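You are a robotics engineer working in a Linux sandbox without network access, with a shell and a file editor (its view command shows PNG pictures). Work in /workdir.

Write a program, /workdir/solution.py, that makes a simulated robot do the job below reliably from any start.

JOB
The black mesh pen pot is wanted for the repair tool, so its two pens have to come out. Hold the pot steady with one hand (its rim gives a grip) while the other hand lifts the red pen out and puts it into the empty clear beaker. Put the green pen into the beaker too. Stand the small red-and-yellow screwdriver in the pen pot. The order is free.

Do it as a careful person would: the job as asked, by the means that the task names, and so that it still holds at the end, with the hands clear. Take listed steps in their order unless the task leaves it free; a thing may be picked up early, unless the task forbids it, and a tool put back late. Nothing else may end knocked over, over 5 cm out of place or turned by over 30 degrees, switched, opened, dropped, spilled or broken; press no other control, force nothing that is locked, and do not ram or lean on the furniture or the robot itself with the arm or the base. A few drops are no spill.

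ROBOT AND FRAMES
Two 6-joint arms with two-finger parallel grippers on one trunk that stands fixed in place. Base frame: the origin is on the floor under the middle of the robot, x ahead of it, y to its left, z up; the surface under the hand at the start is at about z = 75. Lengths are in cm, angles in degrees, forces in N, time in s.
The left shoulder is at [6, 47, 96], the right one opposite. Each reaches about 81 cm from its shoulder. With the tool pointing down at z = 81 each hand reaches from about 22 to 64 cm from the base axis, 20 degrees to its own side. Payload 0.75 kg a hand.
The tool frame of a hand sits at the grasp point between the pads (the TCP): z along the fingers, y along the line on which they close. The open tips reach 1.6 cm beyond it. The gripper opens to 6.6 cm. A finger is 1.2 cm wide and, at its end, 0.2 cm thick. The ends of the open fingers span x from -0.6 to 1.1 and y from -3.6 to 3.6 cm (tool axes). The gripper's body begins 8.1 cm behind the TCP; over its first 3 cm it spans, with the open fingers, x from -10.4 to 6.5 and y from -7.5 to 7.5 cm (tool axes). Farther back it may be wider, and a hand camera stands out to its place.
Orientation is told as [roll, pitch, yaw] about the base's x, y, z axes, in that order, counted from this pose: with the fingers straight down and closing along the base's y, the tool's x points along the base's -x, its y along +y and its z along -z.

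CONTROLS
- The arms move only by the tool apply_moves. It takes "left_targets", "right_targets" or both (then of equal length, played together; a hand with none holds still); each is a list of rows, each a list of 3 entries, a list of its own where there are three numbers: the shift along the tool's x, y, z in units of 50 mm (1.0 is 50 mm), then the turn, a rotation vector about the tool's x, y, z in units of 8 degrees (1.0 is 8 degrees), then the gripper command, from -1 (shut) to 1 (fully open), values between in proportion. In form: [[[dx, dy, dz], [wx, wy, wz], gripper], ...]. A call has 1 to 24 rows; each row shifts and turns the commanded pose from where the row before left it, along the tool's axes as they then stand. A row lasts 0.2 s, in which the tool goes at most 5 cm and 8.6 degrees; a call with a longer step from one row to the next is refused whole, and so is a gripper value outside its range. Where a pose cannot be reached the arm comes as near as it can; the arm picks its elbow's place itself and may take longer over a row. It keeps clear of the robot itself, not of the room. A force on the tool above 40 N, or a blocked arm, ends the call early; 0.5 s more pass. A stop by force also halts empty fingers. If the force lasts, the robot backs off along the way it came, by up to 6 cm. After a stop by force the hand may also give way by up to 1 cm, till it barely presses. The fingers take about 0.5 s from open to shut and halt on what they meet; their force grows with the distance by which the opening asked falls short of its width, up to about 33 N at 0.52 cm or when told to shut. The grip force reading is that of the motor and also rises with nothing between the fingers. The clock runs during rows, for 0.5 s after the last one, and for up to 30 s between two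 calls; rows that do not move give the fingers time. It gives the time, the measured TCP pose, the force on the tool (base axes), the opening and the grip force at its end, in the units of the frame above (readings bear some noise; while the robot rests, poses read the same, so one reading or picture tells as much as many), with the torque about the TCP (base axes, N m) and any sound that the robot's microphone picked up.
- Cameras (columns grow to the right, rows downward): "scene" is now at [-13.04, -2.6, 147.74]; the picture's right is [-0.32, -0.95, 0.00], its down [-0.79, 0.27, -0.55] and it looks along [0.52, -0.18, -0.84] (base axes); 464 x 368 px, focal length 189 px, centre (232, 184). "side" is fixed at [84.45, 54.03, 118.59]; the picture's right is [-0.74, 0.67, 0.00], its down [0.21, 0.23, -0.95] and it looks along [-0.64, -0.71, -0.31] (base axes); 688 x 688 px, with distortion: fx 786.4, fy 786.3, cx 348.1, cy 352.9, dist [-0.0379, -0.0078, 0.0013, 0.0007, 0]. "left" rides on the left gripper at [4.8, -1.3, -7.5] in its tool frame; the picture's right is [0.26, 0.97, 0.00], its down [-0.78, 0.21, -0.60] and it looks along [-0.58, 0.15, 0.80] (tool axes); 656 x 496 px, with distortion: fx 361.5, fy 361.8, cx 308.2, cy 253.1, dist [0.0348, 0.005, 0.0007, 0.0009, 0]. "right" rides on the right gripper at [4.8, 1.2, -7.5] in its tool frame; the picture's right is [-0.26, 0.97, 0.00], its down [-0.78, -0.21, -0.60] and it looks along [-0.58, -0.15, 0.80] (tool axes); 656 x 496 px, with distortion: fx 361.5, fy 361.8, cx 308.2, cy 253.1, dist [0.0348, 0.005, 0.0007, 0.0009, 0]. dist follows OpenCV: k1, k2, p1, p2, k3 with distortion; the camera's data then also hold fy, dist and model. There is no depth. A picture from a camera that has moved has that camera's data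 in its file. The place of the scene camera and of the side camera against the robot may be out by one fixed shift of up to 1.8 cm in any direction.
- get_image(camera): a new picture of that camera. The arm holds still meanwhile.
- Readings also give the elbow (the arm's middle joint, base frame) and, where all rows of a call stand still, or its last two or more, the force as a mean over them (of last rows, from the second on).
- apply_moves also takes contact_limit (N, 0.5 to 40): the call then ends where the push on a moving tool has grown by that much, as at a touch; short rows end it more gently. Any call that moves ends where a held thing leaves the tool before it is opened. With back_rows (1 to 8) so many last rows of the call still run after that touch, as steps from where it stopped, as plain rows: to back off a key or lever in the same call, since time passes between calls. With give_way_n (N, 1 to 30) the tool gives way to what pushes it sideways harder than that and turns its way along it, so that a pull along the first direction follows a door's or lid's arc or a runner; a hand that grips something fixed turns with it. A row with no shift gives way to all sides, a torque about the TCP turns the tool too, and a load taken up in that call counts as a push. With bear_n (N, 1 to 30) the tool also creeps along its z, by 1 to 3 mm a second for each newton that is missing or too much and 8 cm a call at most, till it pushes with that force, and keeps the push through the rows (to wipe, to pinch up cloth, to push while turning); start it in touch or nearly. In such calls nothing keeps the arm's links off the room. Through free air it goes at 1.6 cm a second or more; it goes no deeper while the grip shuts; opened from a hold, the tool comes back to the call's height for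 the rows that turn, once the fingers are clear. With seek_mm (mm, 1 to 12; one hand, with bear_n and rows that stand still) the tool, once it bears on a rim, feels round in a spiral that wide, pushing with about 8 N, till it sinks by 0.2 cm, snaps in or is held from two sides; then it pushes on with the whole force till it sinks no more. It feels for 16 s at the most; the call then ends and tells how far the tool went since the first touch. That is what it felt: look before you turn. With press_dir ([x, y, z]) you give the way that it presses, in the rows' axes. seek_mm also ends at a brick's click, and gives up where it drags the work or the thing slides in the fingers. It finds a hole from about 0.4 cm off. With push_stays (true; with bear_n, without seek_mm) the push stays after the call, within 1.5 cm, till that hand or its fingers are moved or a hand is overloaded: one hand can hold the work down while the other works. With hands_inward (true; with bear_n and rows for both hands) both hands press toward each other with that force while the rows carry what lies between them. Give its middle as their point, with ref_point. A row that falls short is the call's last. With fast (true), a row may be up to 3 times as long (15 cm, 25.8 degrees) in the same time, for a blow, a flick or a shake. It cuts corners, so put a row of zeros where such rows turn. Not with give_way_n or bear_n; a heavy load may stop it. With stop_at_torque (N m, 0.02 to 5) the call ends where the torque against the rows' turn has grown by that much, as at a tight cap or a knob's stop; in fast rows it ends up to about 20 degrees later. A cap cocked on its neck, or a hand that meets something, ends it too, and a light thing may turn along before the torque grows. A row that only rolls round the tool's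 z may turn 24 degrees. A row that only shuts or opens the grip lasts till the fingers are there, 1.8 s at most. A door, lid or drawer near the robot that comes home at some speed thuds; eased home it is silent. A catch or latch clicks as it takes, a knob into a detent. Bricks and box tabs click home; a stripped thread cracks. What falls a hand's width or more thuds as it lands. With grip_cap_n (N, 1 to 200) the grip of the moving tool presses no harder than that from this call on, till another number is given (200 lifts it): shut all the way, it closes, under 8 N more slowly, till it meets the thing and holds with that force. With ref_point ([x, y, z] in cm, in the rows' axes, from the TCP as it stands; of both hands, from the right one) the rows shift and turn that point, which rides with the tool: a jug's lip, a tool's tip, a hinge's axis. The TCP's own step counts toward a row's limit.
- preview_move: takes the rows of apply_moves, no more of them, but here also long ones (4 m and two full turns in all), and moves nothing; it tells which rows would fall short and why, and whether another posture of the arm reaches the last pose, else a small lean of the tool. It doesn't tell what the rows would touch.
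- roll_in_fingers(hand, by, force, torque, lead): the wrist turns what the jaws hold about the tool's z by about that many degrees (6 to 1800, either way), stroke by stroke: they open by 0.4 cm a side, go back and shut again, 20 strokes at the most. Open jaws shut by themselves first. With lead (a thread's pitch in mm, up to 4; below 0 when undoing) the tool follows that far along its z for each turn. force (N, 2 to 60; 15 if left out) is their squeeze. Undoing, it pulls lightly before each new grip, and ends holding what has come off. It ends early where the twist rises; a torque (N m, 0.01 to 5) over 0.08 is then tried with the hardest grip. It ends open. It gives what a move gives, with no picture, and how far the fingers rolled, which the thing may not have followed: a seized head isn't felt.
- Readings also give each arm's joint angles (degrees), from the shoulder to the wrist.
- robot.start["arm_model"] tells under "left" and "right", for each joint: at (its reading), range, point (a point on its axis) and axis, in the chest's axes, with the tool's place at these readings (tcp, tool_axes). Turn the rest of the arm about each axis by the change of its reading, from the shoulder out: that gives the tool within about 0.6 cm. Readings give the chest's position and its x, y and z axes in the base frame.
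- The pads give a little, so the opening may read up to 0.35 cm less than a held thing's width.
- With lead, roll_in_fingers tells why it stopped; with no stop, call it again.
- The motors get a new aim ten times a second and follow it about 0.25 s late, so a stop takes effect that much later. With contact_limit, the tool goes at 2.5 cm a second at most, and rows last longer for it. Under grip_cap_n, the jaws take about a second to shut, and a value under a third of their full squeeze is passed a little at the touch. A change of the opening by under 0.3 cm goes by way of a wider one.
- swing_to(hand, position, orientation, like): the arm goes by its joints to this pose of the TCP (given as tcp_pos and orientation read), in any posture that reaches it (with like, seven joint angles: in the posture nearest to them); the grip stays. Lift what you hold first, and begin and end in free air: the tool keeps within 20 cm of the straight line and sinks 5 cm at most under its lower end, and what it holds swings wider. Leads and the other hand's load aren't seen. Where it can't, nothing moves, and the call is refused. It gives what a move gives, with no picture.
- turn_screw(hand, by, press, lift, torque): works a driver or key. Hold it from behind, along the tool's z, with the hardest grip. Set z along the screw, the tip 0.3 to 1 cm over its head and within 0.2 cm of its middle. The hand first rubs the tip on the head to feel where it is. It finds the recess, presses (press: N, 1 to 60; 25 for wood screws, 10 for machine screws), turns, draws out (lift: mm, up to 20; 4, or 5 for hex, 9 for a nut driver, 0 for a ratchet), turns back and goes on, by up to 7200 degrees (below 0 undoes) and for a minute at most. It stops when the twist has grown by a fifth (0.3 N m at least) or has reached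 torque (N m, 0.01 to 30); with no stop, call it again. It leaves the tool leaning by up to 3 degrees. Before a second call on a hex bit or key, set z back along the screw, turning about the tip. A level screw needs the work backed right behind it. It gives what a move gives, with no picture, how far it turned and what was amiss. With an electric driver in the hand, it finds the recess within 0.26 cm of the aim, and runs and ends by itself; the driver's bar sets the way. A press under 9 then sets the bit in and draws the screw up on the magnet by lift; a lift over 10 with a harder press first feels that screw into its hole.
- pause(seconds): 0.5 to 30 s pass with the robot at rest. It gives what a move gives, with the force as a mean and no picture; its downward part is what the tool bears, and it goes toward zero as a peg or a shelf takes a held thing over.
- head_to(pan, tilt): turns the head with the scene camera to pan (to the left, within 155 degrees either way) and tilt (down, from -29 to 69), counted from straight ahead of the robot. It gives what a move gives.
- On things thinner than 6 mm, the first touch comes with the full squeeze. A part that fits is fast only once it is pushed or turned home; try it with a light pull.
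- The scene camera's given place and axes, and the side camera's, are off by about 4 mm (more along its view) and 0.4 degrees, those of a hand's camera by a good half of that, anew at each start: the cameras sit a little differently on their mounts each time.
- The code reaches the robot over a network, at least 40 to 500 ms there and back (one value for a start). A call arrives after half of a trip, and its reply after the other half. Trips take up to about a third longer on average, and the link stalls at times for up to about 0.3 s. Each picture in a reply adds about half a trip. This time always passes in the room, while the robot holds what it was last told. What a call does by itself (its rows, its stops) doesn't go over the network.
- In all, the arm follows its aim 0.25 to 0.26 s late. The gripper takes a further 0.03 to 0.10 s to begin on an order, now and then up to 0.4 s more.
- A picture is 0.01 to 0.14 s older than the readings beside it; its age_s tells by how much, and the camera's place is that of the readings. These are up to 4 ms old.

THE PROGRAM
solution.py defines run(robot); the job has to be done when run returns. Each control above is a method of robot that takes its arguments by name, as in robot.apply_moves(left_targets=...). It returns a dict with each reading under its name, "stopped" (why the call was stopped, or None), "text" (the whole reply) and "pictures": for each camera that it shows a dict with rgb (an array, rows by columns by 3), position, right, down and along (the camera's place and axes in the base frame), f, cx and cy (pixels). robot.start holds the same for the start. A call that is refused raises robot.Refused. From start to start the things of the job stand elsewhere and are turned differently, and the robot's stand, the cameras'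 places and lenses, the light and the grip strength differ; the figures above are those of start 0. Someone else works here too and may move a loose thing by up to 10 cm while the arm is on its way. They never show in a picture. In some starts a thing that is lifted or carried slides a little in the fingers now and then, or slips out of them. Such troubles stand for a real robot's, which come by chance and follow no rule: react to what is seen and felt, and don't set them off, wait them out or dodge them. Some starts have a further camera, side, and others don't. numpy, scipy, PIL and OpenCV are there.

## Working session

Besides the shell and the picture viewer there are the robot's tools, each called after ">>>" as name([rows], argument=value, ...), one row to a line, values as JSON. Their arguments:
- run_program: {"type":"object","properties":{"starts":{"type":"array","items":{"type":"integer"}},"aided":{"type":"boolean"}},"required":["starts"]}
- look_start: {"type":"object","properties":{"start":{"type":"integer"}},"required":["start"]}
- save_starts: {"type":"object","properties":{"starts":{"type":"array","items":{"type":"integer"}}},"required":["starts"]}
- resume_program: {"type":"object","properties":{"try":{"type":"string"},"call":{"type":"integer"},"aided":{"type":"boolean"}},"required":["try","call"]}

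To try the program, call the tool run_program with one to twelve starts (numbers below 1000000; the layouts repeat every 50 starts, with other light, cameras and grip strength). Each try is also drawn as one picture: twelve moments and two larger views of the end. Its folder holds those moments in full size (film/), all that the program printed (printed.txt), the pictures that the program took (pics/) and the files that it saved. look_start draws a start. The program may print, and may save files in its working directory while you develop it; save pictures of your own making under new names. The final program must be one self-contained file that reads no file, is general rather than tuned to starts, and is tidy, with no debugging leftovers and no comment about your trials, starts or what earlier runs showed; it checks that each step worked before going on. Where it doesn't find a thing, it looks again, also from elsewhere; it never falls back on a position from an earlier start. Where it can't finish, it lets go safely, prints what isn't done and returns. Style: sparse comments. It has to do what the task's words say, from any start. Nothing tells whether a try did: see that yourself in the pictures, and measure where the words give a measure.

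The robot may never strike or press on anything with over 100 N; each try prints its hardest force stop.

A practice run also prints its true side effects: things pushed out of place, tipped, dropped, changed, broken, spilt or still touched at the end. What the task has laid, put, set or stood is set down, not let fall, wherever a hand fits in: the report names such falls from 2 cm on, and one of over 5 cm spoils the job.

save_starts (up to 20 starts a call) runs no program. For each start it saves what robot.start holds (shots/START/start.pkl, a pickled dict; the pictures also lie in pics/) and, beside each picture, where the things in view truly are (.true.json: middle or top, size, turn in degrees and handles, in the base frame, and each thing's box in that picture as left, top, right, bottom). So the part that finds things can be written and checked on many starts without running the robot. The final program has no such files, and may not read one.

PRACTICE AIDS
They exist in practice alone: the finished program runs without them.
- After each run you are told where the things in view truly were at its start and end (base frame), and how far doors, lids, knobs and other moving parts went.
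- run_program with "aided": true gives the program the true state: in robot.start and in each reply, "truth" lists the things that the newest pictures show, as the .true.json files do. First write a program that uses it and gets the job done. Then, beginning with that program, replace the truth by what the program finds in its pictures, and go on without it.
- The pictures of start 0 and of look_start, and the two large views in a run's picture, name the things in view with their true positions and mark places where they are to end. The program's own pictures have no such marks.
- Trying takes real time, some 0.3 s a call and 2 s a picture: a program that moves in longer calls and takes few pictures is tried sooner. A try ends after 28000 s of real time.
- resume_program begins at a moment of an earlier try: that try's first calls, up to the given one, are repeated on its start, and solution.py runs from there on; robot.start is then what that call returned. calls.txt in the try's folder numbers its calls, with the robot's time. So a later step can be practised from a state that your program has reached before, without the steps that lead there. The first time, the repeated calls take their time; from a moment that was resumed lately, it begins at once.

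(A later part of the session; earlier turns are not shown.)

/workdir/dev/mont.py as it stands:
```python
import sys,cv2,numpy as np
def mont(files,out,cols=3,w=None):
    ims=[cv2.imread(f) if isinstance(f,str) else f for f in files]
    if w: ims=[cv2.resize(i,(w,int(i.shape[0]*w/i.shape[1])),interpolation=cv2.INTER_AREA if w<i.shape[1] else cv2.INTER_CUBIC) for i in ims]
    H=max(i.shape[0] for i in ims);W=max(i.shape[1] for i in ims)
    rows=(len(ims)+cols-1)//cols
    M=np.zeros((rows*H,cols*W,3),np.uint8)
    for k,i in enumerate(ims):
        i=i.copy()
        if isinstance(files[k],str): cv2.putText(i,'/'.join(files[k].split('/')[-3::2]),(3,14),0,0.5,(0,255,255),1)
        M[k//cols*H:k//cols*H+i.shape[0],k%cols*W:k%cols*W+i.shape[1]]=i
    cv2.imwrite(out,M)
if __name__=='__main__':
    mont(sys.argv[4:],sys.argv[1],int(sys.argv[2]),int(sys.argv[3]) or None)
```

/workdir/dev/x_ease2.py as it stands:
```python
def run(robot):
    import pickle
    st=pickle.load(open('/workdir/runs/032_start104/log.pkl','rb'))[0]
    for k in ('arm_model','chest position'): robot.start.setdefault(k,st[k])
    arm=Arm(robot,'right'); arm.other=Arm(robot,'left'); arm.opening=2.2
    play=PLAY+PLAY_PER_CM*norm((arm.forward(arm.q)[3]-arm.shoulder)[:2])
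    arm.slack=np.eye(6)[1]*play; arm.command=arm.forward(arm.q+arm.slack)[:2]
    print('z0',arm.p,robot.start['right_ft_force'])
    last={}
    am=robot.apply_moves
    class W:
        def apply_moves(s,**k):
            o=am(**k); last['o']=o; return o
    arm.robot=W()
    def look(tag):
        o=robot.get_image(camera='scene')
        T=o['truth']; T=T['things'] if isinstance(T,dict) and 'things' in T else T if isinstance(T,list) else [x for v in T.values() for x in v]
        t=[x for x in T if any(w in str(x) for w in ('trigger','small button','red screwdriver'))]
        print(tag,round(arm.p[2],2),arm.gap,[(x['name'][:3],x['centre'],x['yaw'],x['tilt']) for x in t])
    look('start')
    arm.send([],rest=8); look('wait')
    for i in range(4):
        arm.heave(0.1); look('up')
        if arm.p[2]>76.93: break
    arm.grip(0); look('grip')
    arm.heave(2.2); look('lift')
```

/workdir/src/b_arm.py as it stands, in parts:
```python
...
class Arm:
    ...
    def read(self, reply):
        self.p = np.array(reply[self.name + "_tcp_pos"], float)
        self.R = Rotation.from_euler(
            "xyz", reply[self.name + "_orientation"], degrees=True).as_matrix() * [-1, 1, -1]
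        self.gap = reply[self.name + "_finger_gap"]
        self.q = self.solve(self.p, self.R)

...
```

>>> run_program(starts=[40,41,42,43,44,45,46,47,48,49], aided=false)

```text
start 40: the program ran to its end; ended at 631 s after 265 calls; force stops 0; side effects: trigger right tipped; rubber dome tipped; home button tipped; trigger right was pushed out of place; picture: runs/040_start40/film.png
truly, at the start (base frame, cm): pen pot middle [24.2, -3.1, 79.9], turned -145.0 degrees; pen middle [23.1, -2.8, 81.4], turned -144.0 degrees; pen middle [24.2, -4.3, 81.4], turned -148.0 degrees; red screwdriver middle [58.1, -7.2, 75.7], turned -151.0 degrees; pen pot top [24.2, -3.1, 75.4], turned -145.0 degrees; lab beaker middle [28.3, 13.1, 79.7], turned 27.0 degrees; thumb stick middle [47.6, 3.0, 78.2], turned to -0.0 degrees (shut 0.0, open 20.0); thumb stick middle [53.7, 6.1, 78.3], turned to -0.0 degrees (shut 0.0, open 20.0); ribbon cable middle [50.4, 0.7, 77.7], turned to 0.1 degrees (shut 0.0, open 50.0); worn battery pack middle [46.8, 0.6, 75.3], turned -34.0 degrees; opened gamepad middle [51.6, 3.3, 76.6], turned -90.0 degrees; ribbon loop middle [52.1, -0.3, 78.1], turned to -0.0 degrees (shut 0.0, open 50.0); flex tail middle [57.3, 2.6, 78.4], turned to -0.0 degrees (shut 0.0, open 50.0); flex contact pad middle [54.6, -2.7, 78.3], turned to 1.5 degrees (shut 0.0, open 50.0); key board middle [55.6, 0.9, 77.2], turned -90.0 degrees; flex cable middle [57.7, 0.1, 78.1], turned to -0.0 degrees (shut 0.0, open 50.0)
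truly, at the end (base frame, cm): pen pot middle [24.7, -2.8, 79.9], turned -140.0 degrees; pen middle [28.0, 12.6, 81.9], turned -161.0 degrees; beaker top [29.2, 13.4, 75.4], turned 27.0 degrees; pen middle [29.8, 14.8, 81.8], turned 128.0 degrees; red screwdriver middle [24.9, -3.4, 79.9], turned 105.0 degrees; pen pot top [24.7, -2.8, 75.4], turned -140.0 degrees; cordless soldering iron middle [47.8, 46.7, 76.2], turned -90.0 degrees; green circuit board middle [54.2, 41.0, 75.6], turned -90.0 degrees; red circuit board middle [46.5, -52.0, 75.3], turned -90.0 degrees; lab beaker middle [29.1, 13.3, 79.7], turned 27.0 degrees; soldering tray middle [51.5, 46.0, 75.7], turned -90.0 degrees; tweezer leg middle [47.8, -16.1, 75.5], turned to -0.0 degrees (shut 0.0, open 4.0); pair of tweezers middle [48.2, -14.9, 75.5], turned -134.0 degrees; test key middle [63.7, -42.4, 76.8], slid to -0.0 (shut 0.0, open 0.2); inner frame middle [54.3, -14.3, 75.7], turned -123.0 degrees
truly, parts that move: thumb stick turns from 0 (shut) to 20 (open) degrees: -0 at the start, -0 to -0 on the way, -0 at the end; thumb stick turns from 0 (shut) to 20 (open) degrees: -0 at the start, -0 to -0 on the way, -0 at the end; ribbon cable turns from 0 (shut) to 50 (open) degrees: 0.1 at the start, 0.1 to 0.1 on the way, 0.1 at the end; ribbon loop turns from 0 (shut) to 50 (open) degrees: -0 at the start, -0 to -0 on the way, -0 at the end; flex tail turns from 0 (shut) to 50 (open) degrees: -0 at the start, -0 to -0 on the way, -0 at the end; flex contact pad turns from 0 (shut) to 50 (open) degrees: 1.5 at the start, 1.5 to 1.6 on the way, 1.6 at the end; flex cable turns from 0 (shut) to 50 (open) degrees: -0 at the start, -0 to -0 on the way, -0 at the end; tweezer leg turns from 0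 (shut) to 4 (open) degrees: -0 at the start, -0 to -0 on the way, -0 at the end
Setback: the left arm stopped: stopped in row 9 (left hand): the held thing left the tool; the commanded pose is now the measured one.
Setback: the red pen is not in the fingers.
Setback: the green pen is not where it was.
Setback: the pen pot is not under the hand.
Done: both pens are in the beaker and the screwdriver stands in the pen pot.

start 41: the program ran to its end; ended at 315 s after 146 calls; force stops 0; side effects: none; picture: runs/040_start41/film.png
truly, at the start (base frame, cm): pen pot middle [27.9, -8.0, 79.9], turned -31.0 degrees; pen middle [28.1, -9.1, 81.4], turned -31.0 degrees; beaker top [27.0, 10.3, 75.4], turned -13.0 degrees; pen middle [29.0, -7.5, 81.4], turned -34.0 degrees; red screwdriver middle [53.1, -17.2, 75.7], turned -151.0 degrees; pen pot top [27.9, -8.0, 75.4], turned -31.0 degrees; lab beaker middle [26.8, 10.3, 79.7], turned -13.0 degrees; thumb stick middle [42.6, -7.0, 78.2], turned to -0.0 degrees (shut 0.0, open 20.0); thumb stick middle [48.7, -3.9, 78.3], turned to -0.0 degrees (shut 0.0, open 20.0); opened gamepad middle [46.6, -6.7, 76.6], turned -90.0 degrees; ribbon cable middle [45.4, -9.3, 77.7], turned to 0.1 degrees (shut 0.0, open 50.0); ribbon loop middle [47.1, -10.3, 78.1], turned to -0.0 degrees (shut 0.0, open 50.0); worn battery pack middle [41.8, -9.4, 75.3], turned -34.0 degrees; flex tail middle [52.3, -7.4, 78.4], turned to -0.0 degrees (shut 0.0, open 50.0); key board middle [50.6, -9.1, 77.2], turned -90.0 degrees; flex contact pad middle [49.6, -12.7, 78.3], turned to 1.5 degrees (shut 0.0, open 50.0)
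truly, at the end (base frame, cm): pen pot middle [28.0, -8.4, 79.9], turned -33.0 degrees; pen middle [26.3, 8.3, 82.2], turned -120.0 degrees; beaker top [27.0, 10.3, 75.4], turned -13.0 degrees; pen middle [27.5, 9.4, 81.6], turned -93.0 degrees; red screwdriver middle [28.6, -8.4, 79.8], turned 173.0 degrees; pen pot top [28.0, -8.4, 75.4], turned -33.0 degrees; cordless soldering iron middle [42.8, 36.7, 76.2], turned -90.0 degrees; tweezer leg middle [42.8, -26.1, 75.5], turned to -0.0 degrees (shut 0.0, open 4.0); pair of tweezers middle [43.2, -24.9, 75.5], turned -134.0 degrees; soldering tray middle [46.5, 36.0, 75.7], turned -90.0 degrees; green circuit board middle [49.2, 31.0, 75.6], turned -90.0 degrees; inner frame middle [49.3, -24.3, 75.7], turned -123.0 degrees; swivel cap middle [25.2, -8.0, 84.7], turned to -0.4 degrees (shut 0.0, open 360.0); kitchen scale tare button middle [42.4, 56.5, 76.9], slid to -0.0 (shut 0.0, open 0.2); solder reel middle [57.9, 42.2, 76.2], turned -130.0 degrees; flex contact pad middle [49.6, -12.7, 78.3], turned to 1.5 degrees (shut 0.0, open 50.0)
truly, parts that move: thumb stick turns from 0 (shut) to 20 (open) degrees: -0 at the start, -0 to -0 on the way, -0 at the end; thumb stick turns from 0 (shut) to 20 (open) degrees: -0 at the start, -0 to -0 on the way, -0 at the end; ribbon cable turns from 0 (shut) to 50 (open) degrees: 0.1 at the start, 0.1 to 0.1 on the way, 0.1 at the end; ribbon loop turns from 0 (shut) to 50 (open) degrees: -0 at the start, -0 to -0 on the way, -0 at the end; flex tail turns from 0 (shut) to 50 (open) degrees: -0 at the start, -0 to -0 on the way, -0 at the end; flex contact pad turns from 0 (shut) to 50 (open) degrees: 1.5 at the start, 1.5 to 1.5 on the way, 1.5 at the end; tweezer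 leg turns from 0 (shut) to 4 (open) degrees: -0 at the start, -0 to -0 on the way, -0 at the end; swivel cap turns from 0 (shut) to 360 (open) degrees: -0 at the start, -0.4 to 0.8 on the way, -0.4 at the end
Done: both pens are in the beaker and the screwdriver stands in the pen pot.

start 42: the program ran to its end; ended at 390 s after 165 calls; force stops 0; side effects: none; picture: runs/040_start42/film.png
truly, at the start (base frame, cm): pen pot middle [27.1, -4.9, 79.9], turned -164.0 degrees; pen middle [26.1, -4.3, 81.4], turned -163.0 degrees; beaker top [34.7, 19.2, 75.4], turned -25.0 degrees; pen middle [26.7, -6.0, 81.4], turned -167.0 degrees; red screwdriver middle [58.1, -17.2, 75.7], turned -151.0 degrees; pen pot top [27.1, -4.9, 75.4], turned -164.0 degrees; lab beaker middle [34.5, 19.3, 79.7], turned -25.0 degrees; thumb stick middle [47.6, -7.0, 78.2], turned to -0.0 degrees (shut 0.0, open 20.0); thumb stick middle [53.7, -3.9, 78.3], turned to -0.0 degrees (shut 0.0, open 20.0); ribbon cable middle [50.4, -9.3, 77.7], turned to 0.1 degrees (shut 0.0, open 50.0); worn battery pack middle [46.8, -9.4, 75.3], turned -34.0 degrees; pair of tweezers middle [48.2, -24.9, 75.5], turned -134.0 degrees; opened gamepad middle [51.6, -6.7, 76.6], turned -90.0 degrees; ribbon loop middle [52.1, -10.3, 78.1], turned to -0.0 degrees (shut 0.0, open 50.0); tweezer leg middle [47.8, -26.1, 75.5], turned to -0.0 degrees (shut 0.0, open 4.0); iron's power key middle [47.8, 36.6, 77.2], slid to -0.0 (shut 0.0, open 0.2)
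truly, at the end (base frame, cm): pen pot middle [26.6, -4.7, 79.9], turned -167.0 degrees; pen middle [33.8, 17.5, 82.1], turned -118.0 degrees; beaker top [34.7, 19.2, 75.4], turned -25.0 degrees; pen middle [34.7, 18.3, 81.5], turned -86.0 degrees; red screwdriver middle [27.0, -4.5, 80.1], turned 130.0 degrees; pen pot top [26.6, -4.7, 75.4], turned -167.0 degrees; iron's power key middle [47.8, 36.6, 77.2], slid to -0.0 (shut 0.0, open 0.2); lab beaker middle [34.5, 19.3, 79.7], turned -25.0 degrees; cordless soldering iron middle [47.8, 36.7, 76.2], turned -90.0 degrees; pair of tweezers middle [48.2, -24.9, 75.5], turned -134.0 degrees; tweezer leg middle [47.8, -26.1, 75.5], turned to -0.0 degrees (shut 0.0, open 4.0); soldering tray middle [51.5, 36.0, 75.7], turned -90.0 degrees; green circuit board middle [54.2, 31.0, 75.6], turned -90.0 degrees; inner frame middle [54.3, -24.3, 75.7], turned -123.0 degrees; flex contact pad middle [54.6, -12.7, 78.3], turned to 1.5 degrees (shut 0.0, open 50.0); swivel cap middle [25.1, -2.2, 85.2], turned to 0.0 degrees (shut 0.0, open 360.0)
truly, parts that move: thumb stick turns from 0 (shut) to 20 (open) degrees: -0 at the start, -0 to -0 on the way, -0 at the end; thumb stick turns from 0 (shut) to 20 (open) degrees: -0 at the start, -0 to -0 on the way, -0 at the end; ribbon cable turns from 0 (shut) to 50 (open) degrees: 0.1 at the start, 0.1 to 0.1 on the way, 0.1 at the end; ribbon loop turns from 0 (shut) to 50 (open) degrees: -0 at the start, -0 to -0 on the way, -0 at the end; tweezer leg turns from 0 (shut) to 4 (open) degrees: -0 at the start, -0 to -0 on the way, -0 at the end; iron's power key slides from 0 (shut) to 2 (open) mm: -0 at the start, -0 to -0 on the way, -0 at the end; swivel cap turns from 0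 (shut) to 360 (open) degrees: -0 at the start, -0 to -0 on the way, 0 at the end; flex contact pad turns from 0 (shut) to 50 (open) degrees: 1.5 at the start, 1.5 to 1.5 on the way, 1.5 at the end
Done: both pens are in the beaker and the screwdriver stands in the pen pot.

start 43: the program ran to its end; ended at 377 s after 172 calls; force stops 0; side effects: none; picture: runs/040_start43/film.png
truly, at the start (base frame, cm): pen pot middle [23.9, -9.8, 79.9], turned 146.0 degrees; pen middle [23.8, -8.7, 81.4], turned 147.0 degrees; beaker top [33.9, 19.5, 75.4], turned -7.0 degrees; pen middle [22.8, -10.2, 81.4], turned 143.0 degrees; red screwdriver middle [53.1, -12.2, 75.7], turned -151.0 degrees; pen pot top [23.9, -9.8, 75.4], turned 146.0 degrees; lab beaker middle [33.7, 19.5, 79.7], turned -7.0 degrees; thumb stick middle [42.6, -2.0, 78.2], turned to -0.0 degrees (shut 0.0, open 20.0); pair of tweezers middle [43.2, -19.9, 75.5], turned -134.0 degrees; tweezer leg middle [42.8, -21.1, 75.5], turned to -0.0 degrees (shut 0.0, open 4.0); thumb stick middle [48.7, 1.1, 78.3], turned to -0.0 degrees (shut 0.0, open 20.0); ribbon cable middle [45.4, -4.3, 77.7], turned to 0.1 degrees (shut 0.0, open 50.0); opened gamepad middle [46.6, -1.7, 76.6], turned -90.0 degrees; swivel cap middle [47.9, -15.1, 75.8], turned to -0.0 degrees (shut 0.0, open 360.0); ribbon loop middle [47.1, -5.3, 78.1], turned to -0.0 degrees (shut 0.0, open 50.0); inner frame middle [49.3, -19.3, 75.7], turned -123.0 degrees
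truly, at the end (base frame, cm): pen pot middle [23.9, -9.6, 79.9], turned 144.0 degrees; pen middle [33.7, 17.9, 82.1], turned -100.0 degrees; beaker top [33.9, 19.5, 75.4], turned -7.0 degrees; pen middle [34.7, 19.3, 81.6], turned -43.0 degrees; red screwdriver middle [24.2, -9.4, 80.1], turned 134.0 degrees; pen pot top [23.9, -9.6, 75.4], turned 144.0 degrees; cordless soldering iron middle [42.8, 41.7, 76.2], turned -90.0 degrees; lab beaker middle [33.7, 19.5, 79.7], turned -7.0 degrees; soldering tray middle [46.5, 41.0, 75.7], turned -90.0 degrees; green circuit board middle [49.2, 36.0, 75.6], turned -90.0 degrees; tweezer leg middle [42.8, -21.1, 75.5], turned to -0.0 degrees (shut 0.0, open 4.0); pair of tweezers middle [43.2, -19.9, 75.5], turned -134.0 degrees; inner frame middle [49.3, -19.3, 75.7], turned -123.0 degrees; swivel cap middle [22.1, -7.3, 85.2], turned to 1.4 degrees (shut 0.0, open 360.0); test key middle [58.7, -47.4, 76.8], slid to -0.0 (shut 0.0, open 0.2); blue circuit board middle [58.5, 39.0, 75.3], turned -90.0 degrees
truly, parts that move: thumb stick turns from 0 (shut) to 20 (open) degrees: -0 at the start, -0 to -0 on the way, -0 at the end; tweezer leg turns from 0 (shut) to 4 (open) degrees: -0 at the start, -0 to -0 on the way, -0 at the end; thumb stick turns from 0 (shut) to 20 (open) degrees: -0 at the start, -0 to -0 on the way, -0 at the end; ribbon cable turns from 0 (shut) to 50 (open) degrees: 0.1 at the start, 0.1 to 0.1 on the way, 0.1 at the end; swivel cap turns from 0 (shut) to 360 (open) degrees: -0 at the start, -0 to 1.4 on the way, 1.4 at the end; ribbon loop turns from 0 (shut) to 50 (open) degrees: -0 at the start, -0 to -0 on the way, -0 at the end; flex tail turns from 0 (shut) to 50 (open) degrees: -0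 at the start, -0 to -0 on the way, -0 at the end; flex contact pad turns from 0 (shut) to 50 (open) degrees: 1.5 at the start, 1.5 to 1.5 on the way, 1.5 at the end
Setback: something is in the way of the left hand.
Setback: the pen pot is not under the hand.
Done: both pens are in the beaker and the screwdriver stands in the pen pot.

start 44: the program ran to its end; ended at 470 s after 193 calls; force stops 0; side effects: none; picture: runs/040_start44/film.png
truly, at the start (base frame, cm): pen pot middle [25.1, -13.5, 79.9], turned -89.0 degrees; pen middle [24.3, -14.3, 81.4], turned -88.0 degrees; beaker top [30.6, 4.4, 75.4], turned 176.0 degrees; pen middle [26.1, -14.2, 81.4], turned -92.0 degrees; red screwdriver middle [53.1, -12.2, 75.7], turned -151.0 degrees; pen pot top [25.1, -13.5, 75.4], turned -89.0 degrees; lab beaker middle [30.8, 4.4, 79.7], turned 176.0 degrees; thumb stick middle [42.6, -2.0, 78.2], turned to -0.0 degrees (shut 0.0, open 20.0); ribbon cable middle [45.4, -4.3, 77.7], turned to 0.1 degrees (shut 0.0, open 50.0); thumb stick middle [48.7, 1.1, 78.3], turned to -0.0 degrees (shut 0.0, open 20.0); ribbon loop middle [47.1, -5.3, 78.1], turned to -0.0 degrees (shut 0.0, open 50.0); worn battery pack middle [41.8, -4.4, 75.3], turned -34.0 degrees; opened gamepad middle [46.6, -1.6, 76.6], turned -90.0 degrees; flex contact pad middle [49.6, -7.6, 78.3], turned to 1.5 degrees (shut 0.0, open 50.0); flex tail middle [52.3, -2.4, 78.4], turned to -0.0 degrees (shut 0.0, open 50.0); key board middle [50.6, -4.1, 77.2], turned -90.0 degrees
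truly, at the end (base frame, cm): pen pot middle [25.5, -14.0, 79.9], turned -83.0 degrees; pen middle [30.7, 3.3, 81.5], turned -53.0 degrees; beaker top [30.6, 4.4, 75.4], turned 176.0 degrees; pen middle [32.3, 3.3, 82.1], turned -67.0 degrees; red screwdriver middle [25.9, -14.5, 79.9], turned 110.0 degrees; pen pot top [25.5, -14.0, 75.4], turned -83.0 degrees; iron's power key middle [42.8, 41.6, 77.2], slid to -0.0 (shut 0.0, open 0.2); cordless soldering iron middle [42.8, 41.7, 76.2], turned -90.0 degrees; swivel cap middle [24.7, -11.4, 84.8], turned to 0.7 degrees (shut 0.0, open 360.0); soldering tray middle [46.5, 41.0, 75.7], turned -90.0 degrees; green circuit board middle [49.2, 36.0, 75.6], turned -90.0 degrees; tweezer leg middle [42.8, -21.1, 75.5], turned to -0.0 degrees (shut 0.0, open 4.0); pair of tweezers middle [43.2, -19.9, 75.5], turned -134.0 degrees; inner frame middle [49.3, -19.3, 75.7], turned -123.0 degrees; test key middle [58.7, -47.4, 76.8], slid to -0.0 (shut 0.0, open 0.2); red circuit board middle [41.5, -57.0, 75.3], turned -90.0 degrees
truly, parts that move: thumb stick turns from 0 (shut) to 20 (open) degrees: -0 at the start, -0 to -0 on the way, -0 at the end; ribbon cable turns from 0 (shut) to 50 (open) degrees: 0.1 at the start, 0.1 to 0.1 on the way, 0.1 at the end; thumb stick turns from 0 (shut) to 20 (open) degrees: -0 at the start, -0 to -0 on the way, -0 at the end; ribbon loop turns from 0 (shut) to 50 (open) degrees: -0 at the start, -0 to -0 on the way, -0 at the end; flex contact pad turns from 0 (shut) to 50 (open) degrees: 1.5 at the start, 1.5 to 1.5 on the way, 1.5 at the end; flex tail turns from 0 (shut) to 50 (open) degrees: -0 at the start, -0 to -0 on the way, -0 at the end; tweezer leg turns from 0 (shut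) to 4 (open) degrees: -0 at the start, -0 to -0 on the way, -0 at the end; iron's power key slides from 0 (shut) to 2 (open) mm: -0 at the start, -0 to -0 on the way, -0 at the end
Setback: the fingers missed the red pen.
Setback: the pen pot is not under the hand.
Done: both pens are in the beaker and the screwdriver stands in the pen pot.

start 45: the program ran to its end; ended at 404 s after 200 calls; force stops 0; side effects: none; picture: runs/040_start45/film.png
truly, at the start (base frame, cm): pen pot middle [26.8, -4.1, 79.9], turned -10.0 degrees; pen middle [27.4, -5.1, 81.4], turned -10.0 degrees; beaker top [35.0, 6.9, 75.4], turned -175.0 degrees; pen middle [27.7, -3.3, 81.4], turned -14.0 degrees; red screwdriver middle [58.1, -17.2, 75.7], turned -151.0 degrees; pen pot top [26.8, -4.1, 75.4], turned -10.0 degrees; lab beaker middle [35.2, 6.9, 79.7], turned -175.0 degrees; thumb stick middle [47.6, -7.0, 78.2], turned to -0.0 degrees (shut 0.0, open 20.0); thumb stick middle [53.7, -3.9, 78.3], turned to -0.0 degrees (shut 0.0, open 20.0); opened gamepad middle [51.6, -6.6, 76.6], turned -90.0 degrees; ribbon cable middle [50.4, -9.3, 77.7], turned to 0.1 degrees (shut 0.0, open 50.0); worn battery pack middle [46.8, -9.4, 75.3], turned -34.0 degrees; ribbon loop middle [52.1, -10.3, 78.1], turned to -0.0 degrees (shut 0.0, open 50.0); pair of tweezers middle [48.2, -24.9, 75.5], turned -134.0 degrees; tweezer leg middle [47.8, -26.1, 75.5], turned to -0.0 degrees (shut 0.0, open 4.0); flex contact pad middle [54.6, -12.6, 78.3], turned to 1.5 degrees (shut 0.0, open 50.0)
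truly, at the end (base frame, cm): pen pot middle [26.9, -4.3, 79.9], turned -12.0 degrees; pen middle [36.7, 6.8, 82.0], turned -24.0 degrees; beaker top [35.0, 6.9, 75.4], turned -175.0 degrees; pen middle [35.0, 4.8, 82.2], turned -96.0 degrees; red screwdriver middle [26.2, -4.3, 80.3], turned -169.0 degrees; pen pot top [26.9, -4.3, 75.4], turned -12.0 degrees; iron's power key middle [47.8, 36.6, 77.2], slid to -0.0 (shut 0.0, open 0.2); cordless soldering iron middle [47.8, 36.7, 76.2], turned -90.0 degrees; pair of tweezers middle [48.2, -24.9, 75.5], turned -134.0 degrees; tweezer leg middle [47.8, -26.1, 75.5], turned to -0.0 degrees (shut 0.0, open 4.0); soldering tray middle [51.5, 36.0, 75.7], turned -90.0 degrees; green circuit board middle [54.2, 31.0, 75.6], turned -90.0 degrees; inner frame middle [54.3, -24.3, 75.7], turned -123.0 degrees; swivel cap middle [23.7, -4.8, 85.6], turned to -1.4 degrees (shut 0.0, open 360.0); flex contact pad middle [54.6, -12.6, 78.3], turned to 1.5 degrees (shut 0.0, open 50.0); lab beaker middle [35.2, 6.9, 79.7], turned -175.0 degrees
truly, parts that move: thumb stick turns from 0 (shut) to 20 (open) degrees: -0 at the start, -0 to -0 on the way, -0 at the end; thumb stick turns from 0 (shut) to 20 (open) degrees: -0 at the start, -0 to -0 on the way, -0 at the end; ribbon cable turns from 0 (shut) to 50 (open) degrees: 0.1 at the start, 0.1 to 0.1 on the way, 0.1 at the end; ribbon loop turns from 0 (shut) to 50 (open) degrees: -0 at the start, -0 to -0 on the way, -0 at the end; tweezer leg turns from 0 (shut) to 4 (open) degrees: -0 at the start, -0 to -0 on the way, -0 at the end; flex contact pad turns from 0 (shut) to 50 (open) degrees: 1.5 at the start, 1.5 to 1.5 on the way, 1.5 at the end; flex tail turns from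 0 (shut) to 50 (open) degrees: -0 at the start, -0 to -0 on the way, -0 at the end; swivel cap turns from 0 (shut) to 360 (open) degrees: -0 at the start, -1.4 to -0 on the way, -1.4 at the end
Setback: the right arm stopped: stopped in row 1 (right hand): the held thing left the tool; the commanded pose is now the measured one.
Setback: the red pen is not in the fingers.
Done: both pens are in the beaker and the screwdriver stands in the pen pot.

start 46: the program ran to its end; ended at 356 s after 143 calls; force stops 0; side effects: none; picture: runs/040_start46/film.png
truly, at the start (base frame, cm): pen pot middle [31.8, -5.5, 79.9], turned 159.0 degrees; pen middle [31.4, -4.4, 81.4], turned 159.0 degrees; beaker top [27.6, 24.2, 75.4], turned 133.0 degrees; pen middle [30.8, -6.2, 81.4], turned 156.0 degrees; red screwdriver middle [58.1, -7.2, 75.7], turned -151.0 degrees; pen pot top [31.8, -5.5, 75.4], turned 159.0 degrees; pair of tweezers middle [48.2, -14.9, 75.5], turned -134.0 degrees; tweezer leg middle [47.8, -16.1, 75.5], turned to -0.0 degrees (shut 0.0, open 4.0); lab beaker middle [27.7, 24.1, 79.7], turned 133.0 degrees; inner frame middle [54.3, -14.3, 75.7], turned -123.0 degrees; swivel cap middle [52.9, -10.1, 75.8], turned to -0.0 degrees (shut 0.0, open 360.0); flex contact pad middle [54.6, -2.7, 78.3], turned to 1.5 degrees (shut 0.0, open 50.0); ribbon loop middle [52.1, -0.3, 78.1], turned to -0.0 degrees (shut 0.0, open 50.0); ribbon cable middle [50.4, 0.7, 77.7], turned to 0.1 degrees (shut 0.0, open 50.0); thumb stick middle [47.6, 3.0, 78.2], turned to -0.0 degrees (shut 0.0, open 20.0); worn battery pack middle [46.8, 0.6, 75.3], turned -34.0 degrees
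truly, at the end (base frame, cm): pen pot middle [31.8, -5.1, 79.9], turned 157.0 degrees; pen middle [26.9, 22.8, 82.0], turned -94.0 degrees; beaker top [27.6, 24.2, 75.4], turned 133.0 degrees; pen middle [28.1, 22.7, 82.0], turned -89.0 degrees; red screwdriver middle [32.5, -4.9, 79.8], turned 163.0 degrees; pen pot top [31.8, -5.1, 75.4], turned 157.0 degrees; lab beaker middle [27.7, 24.1, 79.7], turned 133.0 degrees; iron's power key middle [47.8, 46.6, 77.2], slid to -0.0 (shut 0.0, open 0.2); cordless soldering iron middle [47.8, 46.7, 76.2], turned -90.0 degrees; green circuit board middle [54.2, 41.0, 75.6], turned -90.0 degrees; soldering tray middle [51.5, 46.0, 75.7], turned -90.0 degrees; red circuit board middle [46.5, -52.0, 75.3], turned -90.0 degrees; swivel cap middle [29.3, -3.9, 84.8], turned to -4.1 degrees (shut 0.0, open 360.0); tweezer leg middle [47.8, -16.1, 75.5], turned to -0.0 degrees (shut 0.0, open 4.0); pair of tweezers middle [48.2, -14.9, 75.5], turned -134.0 degrees; test key middle [63.7, -42.4, 76.8], slid to -0.0 (shut 0.0, open 0.2)
truly, parts that move: tweezer leg turns from 0 (shut) to 4 (open) degrees: -0 at the start, -0 to -0 on the way, -0 at the end; swivel cap turns from 0 (shut) to 360 (open) degrees: -0 at the start, -4.1 to 1.1 on the way, -4.1 at the end; flex contact pad turns from 0 (shut) to 50 (open) degrees: 1.5 at the start, 1.5 to 1.5 on the way, 1.5 at the end; ribbon loop turns from 0 (shut) to 50 (open) degrees: -0 at the start, -0 to -0 on the way, -0 at the end; ribbon cable turns from 0 (shut) to 50 (open) degrees: 0.1 at the start, 0.1 to 0.1 on the way, 0.1 at the end; thumb stick turns from 0 (shut) to 20 (open) degrees: -0 at the start, -0 to -0 on the way, -0 at the end; thumb stick turns from 0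 (shut) to 20 (open) degrees: -0 at the start, -0 to -0 on the way, -0 at the end; thumb stick turns from 0 (shut) to 20 (open) degrees: -0 at the start, -0 to -0 on the way, -0 at the end
Done: both pens are in the beaker and the screwdriver stands in the pen pot.

start 47: the program ran to its end; ended at 315 s after 158 calls; force stops 0; side effects: none; picture: runs/040_start47/film.png
truly, at the start (base frame, cm): pen pot middle [29.9, -16.5, 79.9], turned 43.0 degrees; pen middle [31.0, -16.6, 81.4], turned 43.0 degrees; beaker top [33.0, 8.7, 75.4], turned 10.0 degrees; pen middle [29.7, -15.3, 81.4], turned 39.0 degrees; red screwdriver middle [53.1, -17.2, 75.7], turned -151.0 degrees; pen pot top [29.9, -16.5, 75.4], turned 43.0 degrees; lab beaker middle [32.8, 8.7, 79.7], turned 10.0 degrees; thumb stick middle [42.6, -7.0, 78.2], turned to -0.0 degrees (shut 0.0, open 20.0); ribbon cable middle [45.4, -9.3, 77.7], turned to 0.1 degrees (shut 0.0, open 50.0); thumb stick middle [48.7, -3.9, 78.3], turned to -0.0 degrees (shut 0.0, open 20.0); worn battery pack middle [41.8, -9.4, 75.3], turned -34.0 degrees; opened gamepad middle [46.6, -6.6, 76.6], turned -90.0 degrees; ribbon loop middle [47.1, -10.3, 78.1], turned to -0.0 degrees (shut 0.0, open 50.0); flex contact pad middle [49.6, -12.6, 78.3], turned to 1.5 degrees (shut 0.0, open 50.0); flex tail middle [52.3, -7.4, 78.4], turned to -0.0 degrees (shut 0.0, open 50.0); key board middle [50.6, -9.1, 77.2], turned -90.0 degrees
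truly, at the end (base frame, cm): pen pot middle [30.1, -16.9, 79.9], turned 38.0 degrees; pen middle [32.8, 6.6, 82.2], turned -96.0 degrees; beaker top [33.0, 8.7, 75.4], turned 10.0 degrees; pen middle [33.8, 7.2, 82.1], turned -88.0 degrees; red screwdriver middle [29.7, -17.1, 80.2], turned 156.0 degrees; pen pot top [30.1, -16.9, 75.4], turned 38.0 degrees; swivel cap middle [27.1, -15.9, 85.4], turned to -0.2 degrees (shut 0.0, open 360.0); cordless soldering iron middle [42.8, 36.7, 76.2], turned -90.0 degrees; tweezer leg middle [42.8, -26.1, 75.5], turned to -0.0 degrees (shut 0.0, open 4.0); pair of tweezers middle [43.2, -24.9, 75.5], turned -134.0 degrees; soldering tray middle [46.5, 36.0, 75.7], turned -90.0 degrees; green circuit board middle [49.2, 31.0, 75.6], turned -90.0 degrees; inner frame middle [49.3, -24.3, 75.7], turned -123.0 degrees; kitchen scale tare button middle [42.4, 56.5, 76.9], slid to -0.0 (shut 0.0, open 0.2); flex contact pad middle [49.6, -12.6, 78.3], turned to 1.5 degrees (shut 0.0, open 50.0); solder reel middle [57.9, 42.2, 76.2], turned -130.0 degrees
truly, parts that move: thumb stick turns from 0 (shut) to 20 (open) degrees: -0 at the start, -0 to -0 on the way, -0 at the end; ribbon cable turns from 0 (shut) to 50 (open) degrees: 0.1 at the start, 0.1 to 0.1 on the way, 0.1 at the end; thumb stick turns from 0 (shut) to 20 (open) degrees: -0 at the start, -0 to -0 on the way, -0 at the end; ribbon loop turns from 0 (shut) to 50 (open) degrees: -0 at the start, -0 to -0 on the way, -0 at the end; flex contact pad turns from 0 (shut) to 50 (open) degrees: 1.5 at the start, 1.5 to 1.5 on the way, 1.5 at the end; flex tail turns from 0 (shut) to 50 (open) degrees: -0 at the start, -0 to -0 on the way, -0 at the end; tweezer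 leg turns from 0 (shut) to 4 (open) degrees: -0 at the start, -0 to -0 on the way, -0 at the end; swivel cap turns from 0 (shut) to 360 (open) degrees: -0 at the start, -0.6 to -0 on the way, -0.2 at the end
Done: both pens are in the beaker and the screwdriver stands in the pen pot.

start 48: the program ran to its end; ended at 365 s after 171 calls; force stops 0; side effects: none; picture: runs/040_start48/film.png
truly, at the start (base frame, cm): pen pot middle [32.5, -19.8, 79.9], turned 163.0 degrees; pen middle [32.0, -18.8, 81.4], turned 163.0 degrees; beaker top [36.1, 21.4, 75.4], turned 16.0 degrees; pen middle [31.5, -20.5, 81.4], turned 160.0 degrees; red screwdriver middle [58.1, -17.2, 75.7], turned -151.0 degrees; pen pot top [32.5, -19.8, 75.4], turned 163.0 degrees; thumb stick middle [47.6, -7.0, 78.2], turned to -0.0 degrees (shut 0.0, open 20.0); lab beaker middle [35.9, 21.3, 79.7], turned 16.0 degrees; thumb stick middle [53.7, -3.9, 78.3], turned to -0.0 degrees (shut 0.0, open 20.0); ribbon cable middle [50.4, -9.3, 77.7], turned to 0.1 degrees (shut 0.0, open 50.0); opened gamepad middle [51.6, -6.7, 76.6], turned -90.0 degrees; worn battery pack middle [46.8, -9.4, 75.3], turned -34.0 degrees; ribbon loop middle [52.1, -10.3, 78.1], turned to -0.0 degrees (shut 0.0, open 50.0); pair of tweezers middle [48.2, -24.9, 75.5], turned -134.0 degrees; tweezer leg middle [47.8, -26.1, 75.5], turned to -0.0 degrees (shut 0.0, open 4.0); flex tail middle [57.3, -7.4, 78.4], turned to -0.0 degrees (shut 0.0, open 50.0)
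truly, at the end (base frame, cm): pen pot middle [32.1, -19.3, 79.9], turned 155.0 degrees; pen middle [35.8, 20.7, 81.6], turned -101.0 degrees; beaker top [36.1, 21.4, 75.4], turned 16.0 degrees; pen middle [37.0, 23.4, 82.2], turned 102.0 degrees; red screwdriver middle [32.2, -20.1, 80.3], turned -85.0 degrees; pen pot top [32.1, -19.3, 75.4], turned 155.0 degrees; swivel cap middle [32.4, -22.7, 85.6], turned to 0.0 degrees (shut 0.0, open 360.0); lab beaker middle [35.9, 21.3, 79.7], turned 16.0 degrees; iron's power key middle [47.8, 36.6, 77.2], slid to -0.0 (shut 0.0, open 0.2); cordless soldering iron middle [47.8, 36.7, 76.2], turned -90.0 degrees; pair of tweezers middle [48.2, -24.9, 75.5], turned -134.0 degrees; tweezer leg middle [47.8, -26.1, 75.5], turned to -0.0 degrees (shut 0.0, open 4.0); soldering tray middle [51.5, 36.0, 75.7], turned -90.0 degrees; green circuit board middle [54.2, 31.0, 75.6], turned -90.0 degrees; inner frame middle [54.3, -24.3, 75.7], turned -123.0 degrees; flex contact pad middle [54.6, -12.7, 78.3], turned to 1.5 degrees (shut 0.0, open 50.0)
truly, parts that move: thumb stick turns from 0 (shut) to 20 (open) degrees: -0 at the start, -0 to -0 on the way, -0 at the end; thumb stick turns from 0 (shut) to 20 (open) degrees: -0 at the start, -0 to -0 on the way, -0 at the end; ribbon cable turns from 0 (shut) to 50 (open) degrees: 0.1 at the start, 0.1 to 0.1 on the way, 0.1 at the end; ribbon loop turns from 0 (shut) to 50 (open) degrees: -0 at the start, -0 to -0 on the way, -0 at the end; tweezer leg turns from 0 (shut) to 4 (open) degrees: -0 at the start, -0 to -0 on the way, -0 at the end; flex tail turns from 0 (shut) to 50 (open) degrees: -0 at the start, -0 to -0 on the way, -0 at the end; flex contact pad turns from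 0 (shut) to 50 (open) degrees: 1.5 at the start, 1.5 to 1.5 on the way, 1.5 at the end; swivel cap turns from 0 (shut) to 360 (open) degrees: -0 at the start, -0 to 0.1 on the way, 0 at the end
Setback: no free pose to look from.
Done: both pens are in the beaker and the screwdriver stands in the pen pot.

start 49: the program ran to its end; ended at 367 s after 166 calls; force stops 0; side effects: none; picture: runs/040_start49/film.png
truly, at the start (base frame, cm): pen pot middle [31.9, -17.4, 79.9], turned -123.0 degrees; pen middle [30.8, -17.6, 81.4], turned -122.0 degrees; beaker top [25.2, 10.1, 75.4], turned -124.0 degrees; pen middle [32.4, -18.5, 81.4], turned -126.0 degrees; red screwdriver middle [53.1, -12.2, 75.7], turned -151.0 degrees; pen pot top [31.9, -17.4, 75.4], turned -123.0 degrees; thumb stick middle [42.6, -2.0, 78.2], turned to -0.0 degrees (shut 0.0, open 20.0); lab beaker middle [25.3, 10.2, 79.7], turned -124.0 degrees; ribbon cable middle [45.4, -4.3, 77.7], turned to 0.1 degrees (shut 0.0, open 50.0); thumb stick middle [48.7, 1.1, 78.3], turned to -0.0 degrees (shut 0.0, open 20.0); ribbon loop middle [47.1, -5.3, 78.1], turned to -0.0 degrees (shut 0.0, open 50.0); opened gamepad middle [46.6, -1.6, 76.6], turned -90.0 degrees; worn battery pack middle [41.8, -4.4, 75.3], turned -34.0 degrees; flex tail middle [52.3, -2.4, 78.4], turned to -0.0 degrees (shut 0.0, open 50.0); flex contact pad middle [49.6, -7.6, 78.3], turned to 1.5 degrees (shut 0.0, open 50.0); key board middle [50.6, -4.1, 77.2], turned -90.0 degrees
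truly, at the end (base frame, cm): pen pot middle [32.0, -17.4, 79.9], turned -121.0 degrees; pen middle [24.3, 9.9, 81.4], turned -155.0 degrees; beaker top [25.2, 10.1, 75.4], turned -124.0 degrees; pen middle [24.3, 8.2, 82.1], turned -174.0 degrees; red screwdriver middle [32.0, -16.8, 79.8], turned -72.0 degrees; pen pot top [32.0, -17.4, 75.4], turned -121.0 degrees; swivel cap middle [32.9, -20.0, 84.8], turned to 2.8 degrees (shut 0.0, open 360.0); cordless soldering iron middle [42.8, 41.7, 76.2], turned -90.0 degrees; soldering tray middle [46.5, 41.0, 75.7], turned -90.0 degrees; green circuit board middle [49.2, 36.0, 75.6], turned -90.0 degrees; tweezer leg middle [42.8, -21.1, 75.5], turned to -0.0 degrees (shut 0.0, open 4.0); pair of tweezers middle [43.2, -19.9, 75.5], turned -134.0 degrees; inner frame middle [49.3, -19.3, 75.7], turned -123.0 degrees; blue circuit board middle [58.5, 39.0, 75.3], turned -90.0 degrees; test key middle [58.7, -47.4, 76.8], slid to -0.0 (shut 0.0, open 0.2); red circuit board middle [41.5, -57.0, 75.3], turned -90.0 degrees
truly, parts that move: thumb stick turns from 0 (shut) to 20 (open) degrees: -0 at the start, -0 to -0 on the way, -0 at the end; ribbon cable turns from 0 (shut) to 50 (open) degrees: 0.1 at the start, 0.1 to 0.1 on the way, 0.1 at the end; thumb stick turns from 0 (shut) to 20 (open) degrees: -0 at the start, -0 to -0 on the way, -0 at the end; ribbon loop turns from 0 (shut) to 50 (open) degrees: -0 at the start, -0 to -0 on the way, -0 at the end; flex tail turns from 0 (shut) to 50 (open) degrees: -0 at the start, -0 to -0 on the way, -0 at the end; flex contact pad turns from 0 (shut) to 50 (open) degrees: 1.5 at the start, 1.5 to 1.5 on the way, 1.5 at the end; tweezer leg turns from 0 (shut)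 to 4 (open) degrees: -0 at the start, -0 to -0 on the way, -0 at the end; iron's power key slides from 0 (shut) to 2 (open) mm: -0 at the start, -0 to -0 on the way, -0 at the end
Done: both pens are in the beaker and the screwdriver stands in the pen pot.
```

```bash
cd /workdir; sed -n 205,245p runs/040_start40/calls.txt | awk '{printf "%s:%s%s ",$1,$2,substr($4,1,1)}'; echo; cat > dev/picof.py <<'E'
import sys,glob
run=sys.argv[1]; calls=[int(l.split()[0]) for l in open(run+'/calls.txt') if 'get_image' in l]
files=[f for f in sorted(glob.glob(run+'/pics/*.png')) if '/000_' not in f]
print(*[f for c,f in zip(calls,files) if int(sys.argv[2])<=c<=int(sys.argv[3])])
E
python dev/mont.py /tmp/m.png 4 480 $(python dev/picof.py runs/040_start40 212 236)
```

```text
205:505.0g 206:509.5a 207:509.7g 208:515.1a 209:518.0a 210:518.3g 211:520.9a 212:521.1g 213:530.2a 214:533.9a 215:534.2g 216:535.9a 217:536.1g 218:537.8a 219:538.0g 220:540.3a 221:540.5g 222:542.2a 223:542.4g 224:544.1a 225:546.4a 226:548.0a 227:549.5a 228:550.8a 229:553.0a 230:557.1a 231:559.4a 232:559.6g 233:565.4a 234:565.7g 235:570.0a 236:570.2g 237:572.3a 238:575.4a 239:576.7a 240:578.0a 241:578.3g 242:581.9a 243:582.1g 244:585.9a 245:586.1g 
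```

View /tmp/m.png

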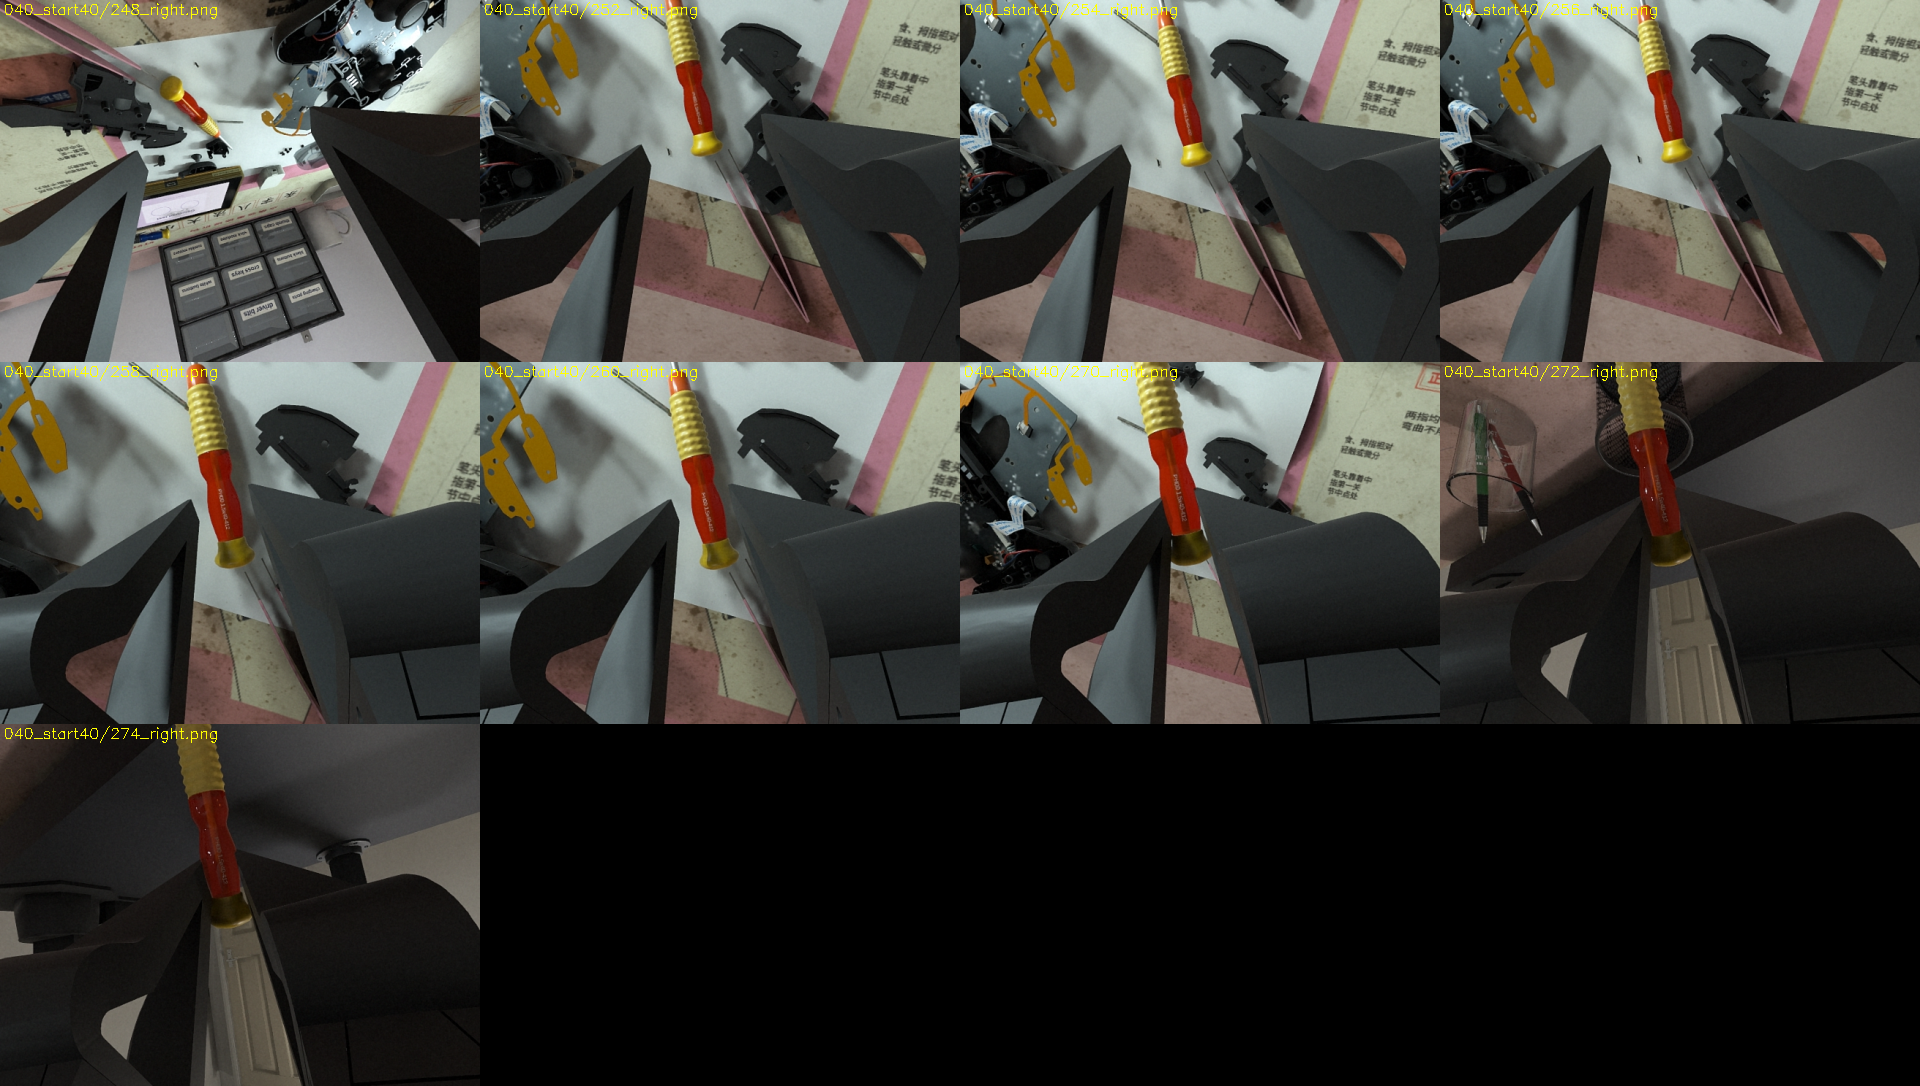

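```bash
cd /workdir; python - <<'E'
s=open('/workdir/dev/x_ease2.py').read()
s=s[:s.index("    look('start')")]+'''    look('start')
    robot.get_image(camera='right')
'''
open('/workdir/dev/x_ease3.py','w').write(s)
E
cat src/a_base.py src/b_arm.py dev/x_ease3.py > solution.py
```

```text
(no output)
```

>>> resume_program(try="040_start40", call=228, aided=true)

```text
start 40: the program ran to its end; ended at 552 s after 2 calls; force stops 0; side effects: paper is still touched; picture: runs/041_start40/film.png
truly, at the start (base frame, cm): pen pot middle [24.2, -3.1, 79.9], turned -145.0 degrees; pen middle [23.1, -2.8, 81.4], turned -144.0 degrees; pen middle [24.2, -4.3, 81.4], turned -148.0 degrees; red screwdriver middle [58.1, -7.2, 75.7], turned -151.0 degrees; pen pot top [24.2, -3.1, 75.4], turned -145.0 degrees; lab beaker middle [28.3, 13.1, 79.7], turned 27.0 degrees; thumb stick middle [47.6, 3.0, 78.2], turned to -0.0 degrees (shut 0.0, open 20.0); thumb stick middle [53.7, 6.1, 78.3], turned to -0.0 degrees (shut 0.0, open 20.0); ribbon cable middle [50.4, 0.7, 77.7], turned to 0.1 degrees (shut 0.0, open 50.0); worn battery pack middle [46.8, 0.6, 75.3], turned -34.0 degrees; opened gamepad middle [51.6, 3.3, 76.6], turned -90.0 degrees; ribbon loop middle [52.1, -0.3, 78.1], turned to -0.0 degrees (shut 0.0, open 50.0); flex tail middle [57.3, 2.6, 78.4], turned to -0.0 degrees (shut 0.0, open 50.0); flex contact pad middle [54.6, -2.7, 78.3], turned to 1.5 degrees (shut 0.0, open 50.0); key board middle [55.6, 0.9, 77.2], turned -90.0 degrees; flex cable middle [57.7, 0.1, 78.1], turned to -0.0 degrees (shut 0.0, open 50.0)
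truly, at the end (base frame, cm): pen pot middle [24.7, -2.8, 79.9], turned -139.0 degrees; pen middle [28.0, 12.6, 81.9], turned -161.0 degrees; beaker top [29.2, 13.4, 75.4], turned 27.0 degrees; pen middle [29.8, 14.8, 81.8], turned 128.0 degrees; red screwdriver middle [58.1, -7.2, 75.7], turned -151.0 degrees; pen pot top [24.7, -2.8, 75.4], turned -139.0 degrees; swivel cap middle [52.9, -10.1, 75.8], turned to -0.0 degrees (shut 0.0, open 360.0); inner frame middle [54.3, -14.3, 75.7], turned -123.0 degrees; hinge pin middle [58.6, -5.1, 75.1], turned -109.0 degrees; flex contact pad middle [54.6, -2.7, 78.3], turned to 1.5 degrees (shut 0.0, open 50.0); tweezer leg middle [47.8, -16.1, 75.5], turned to -0.0 degrees (shut 0.0, open 4.0); pair of tweezers middle [48.2, -14.9, 75.5], turned -134.0 degrees; small button middle [62.2, -12.3, 75.3], turned -90.0 degrees; shoulder trigger middle [61.7, -6.3, 75.7], turned -91.0 degrees; torn rubber dome middle [63.2, -8.5, 75.3], turned -90.0 degrees; ribbon loop middle [52.1, -0.3, 78.1], turned to -0.0 degrees (shut 0.0, open 50.0)
truly, parts that move: thumb stick turns from 0 (shut) to 20 (open) degrees: -0 at the start, -0 to -0 on the way, -0 at the end; thumb stick turns from 0 (shut) to 20 (open) degrees: -0 at the start, -0 to -0 on the way, -0 at the end; ribbon cable turns from 0 (shut) to 50 (open) degrees: 0.1 at the start, 0.1 to 0.1 on the way, 0.1 at the end; ribbon loop turns from 0 (shut) to 50 (open) degrees: -0 at the start, -0 to -0 on the way, -0 at the end; flex tail turns from 0 (shut) to 50 (open) degrees: -0 at the start, -0 to -0 on the way, -0 at the end; flex contact pad turns from 0 (shut) to 50 (open) degrees: 1.5 at the start, 1.5 to 1.5 on the way, 1.5 at the end; flex cable turns from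 0 (shut) to 50 (open) degrees: -0 at the start, -0 to -0 on the way, -0 at the end; tweezer leg turns from 0 (shut) to 4 (open) degrees: -0 at the start, -0 to -0 on the way, -0 at the end
z0 [ 54.11 -10.99  76.66] [-16.7, -13.5, 3.8]
start 76.66 2.21 [('red', [58.1, -7.2, 75.7], -151.0, 1), ('sma', [62.2, -12.3, 75.3], -90.0, 0), ('sho', [61.7, -6.3, 75.7], -91.0, 0)]
```

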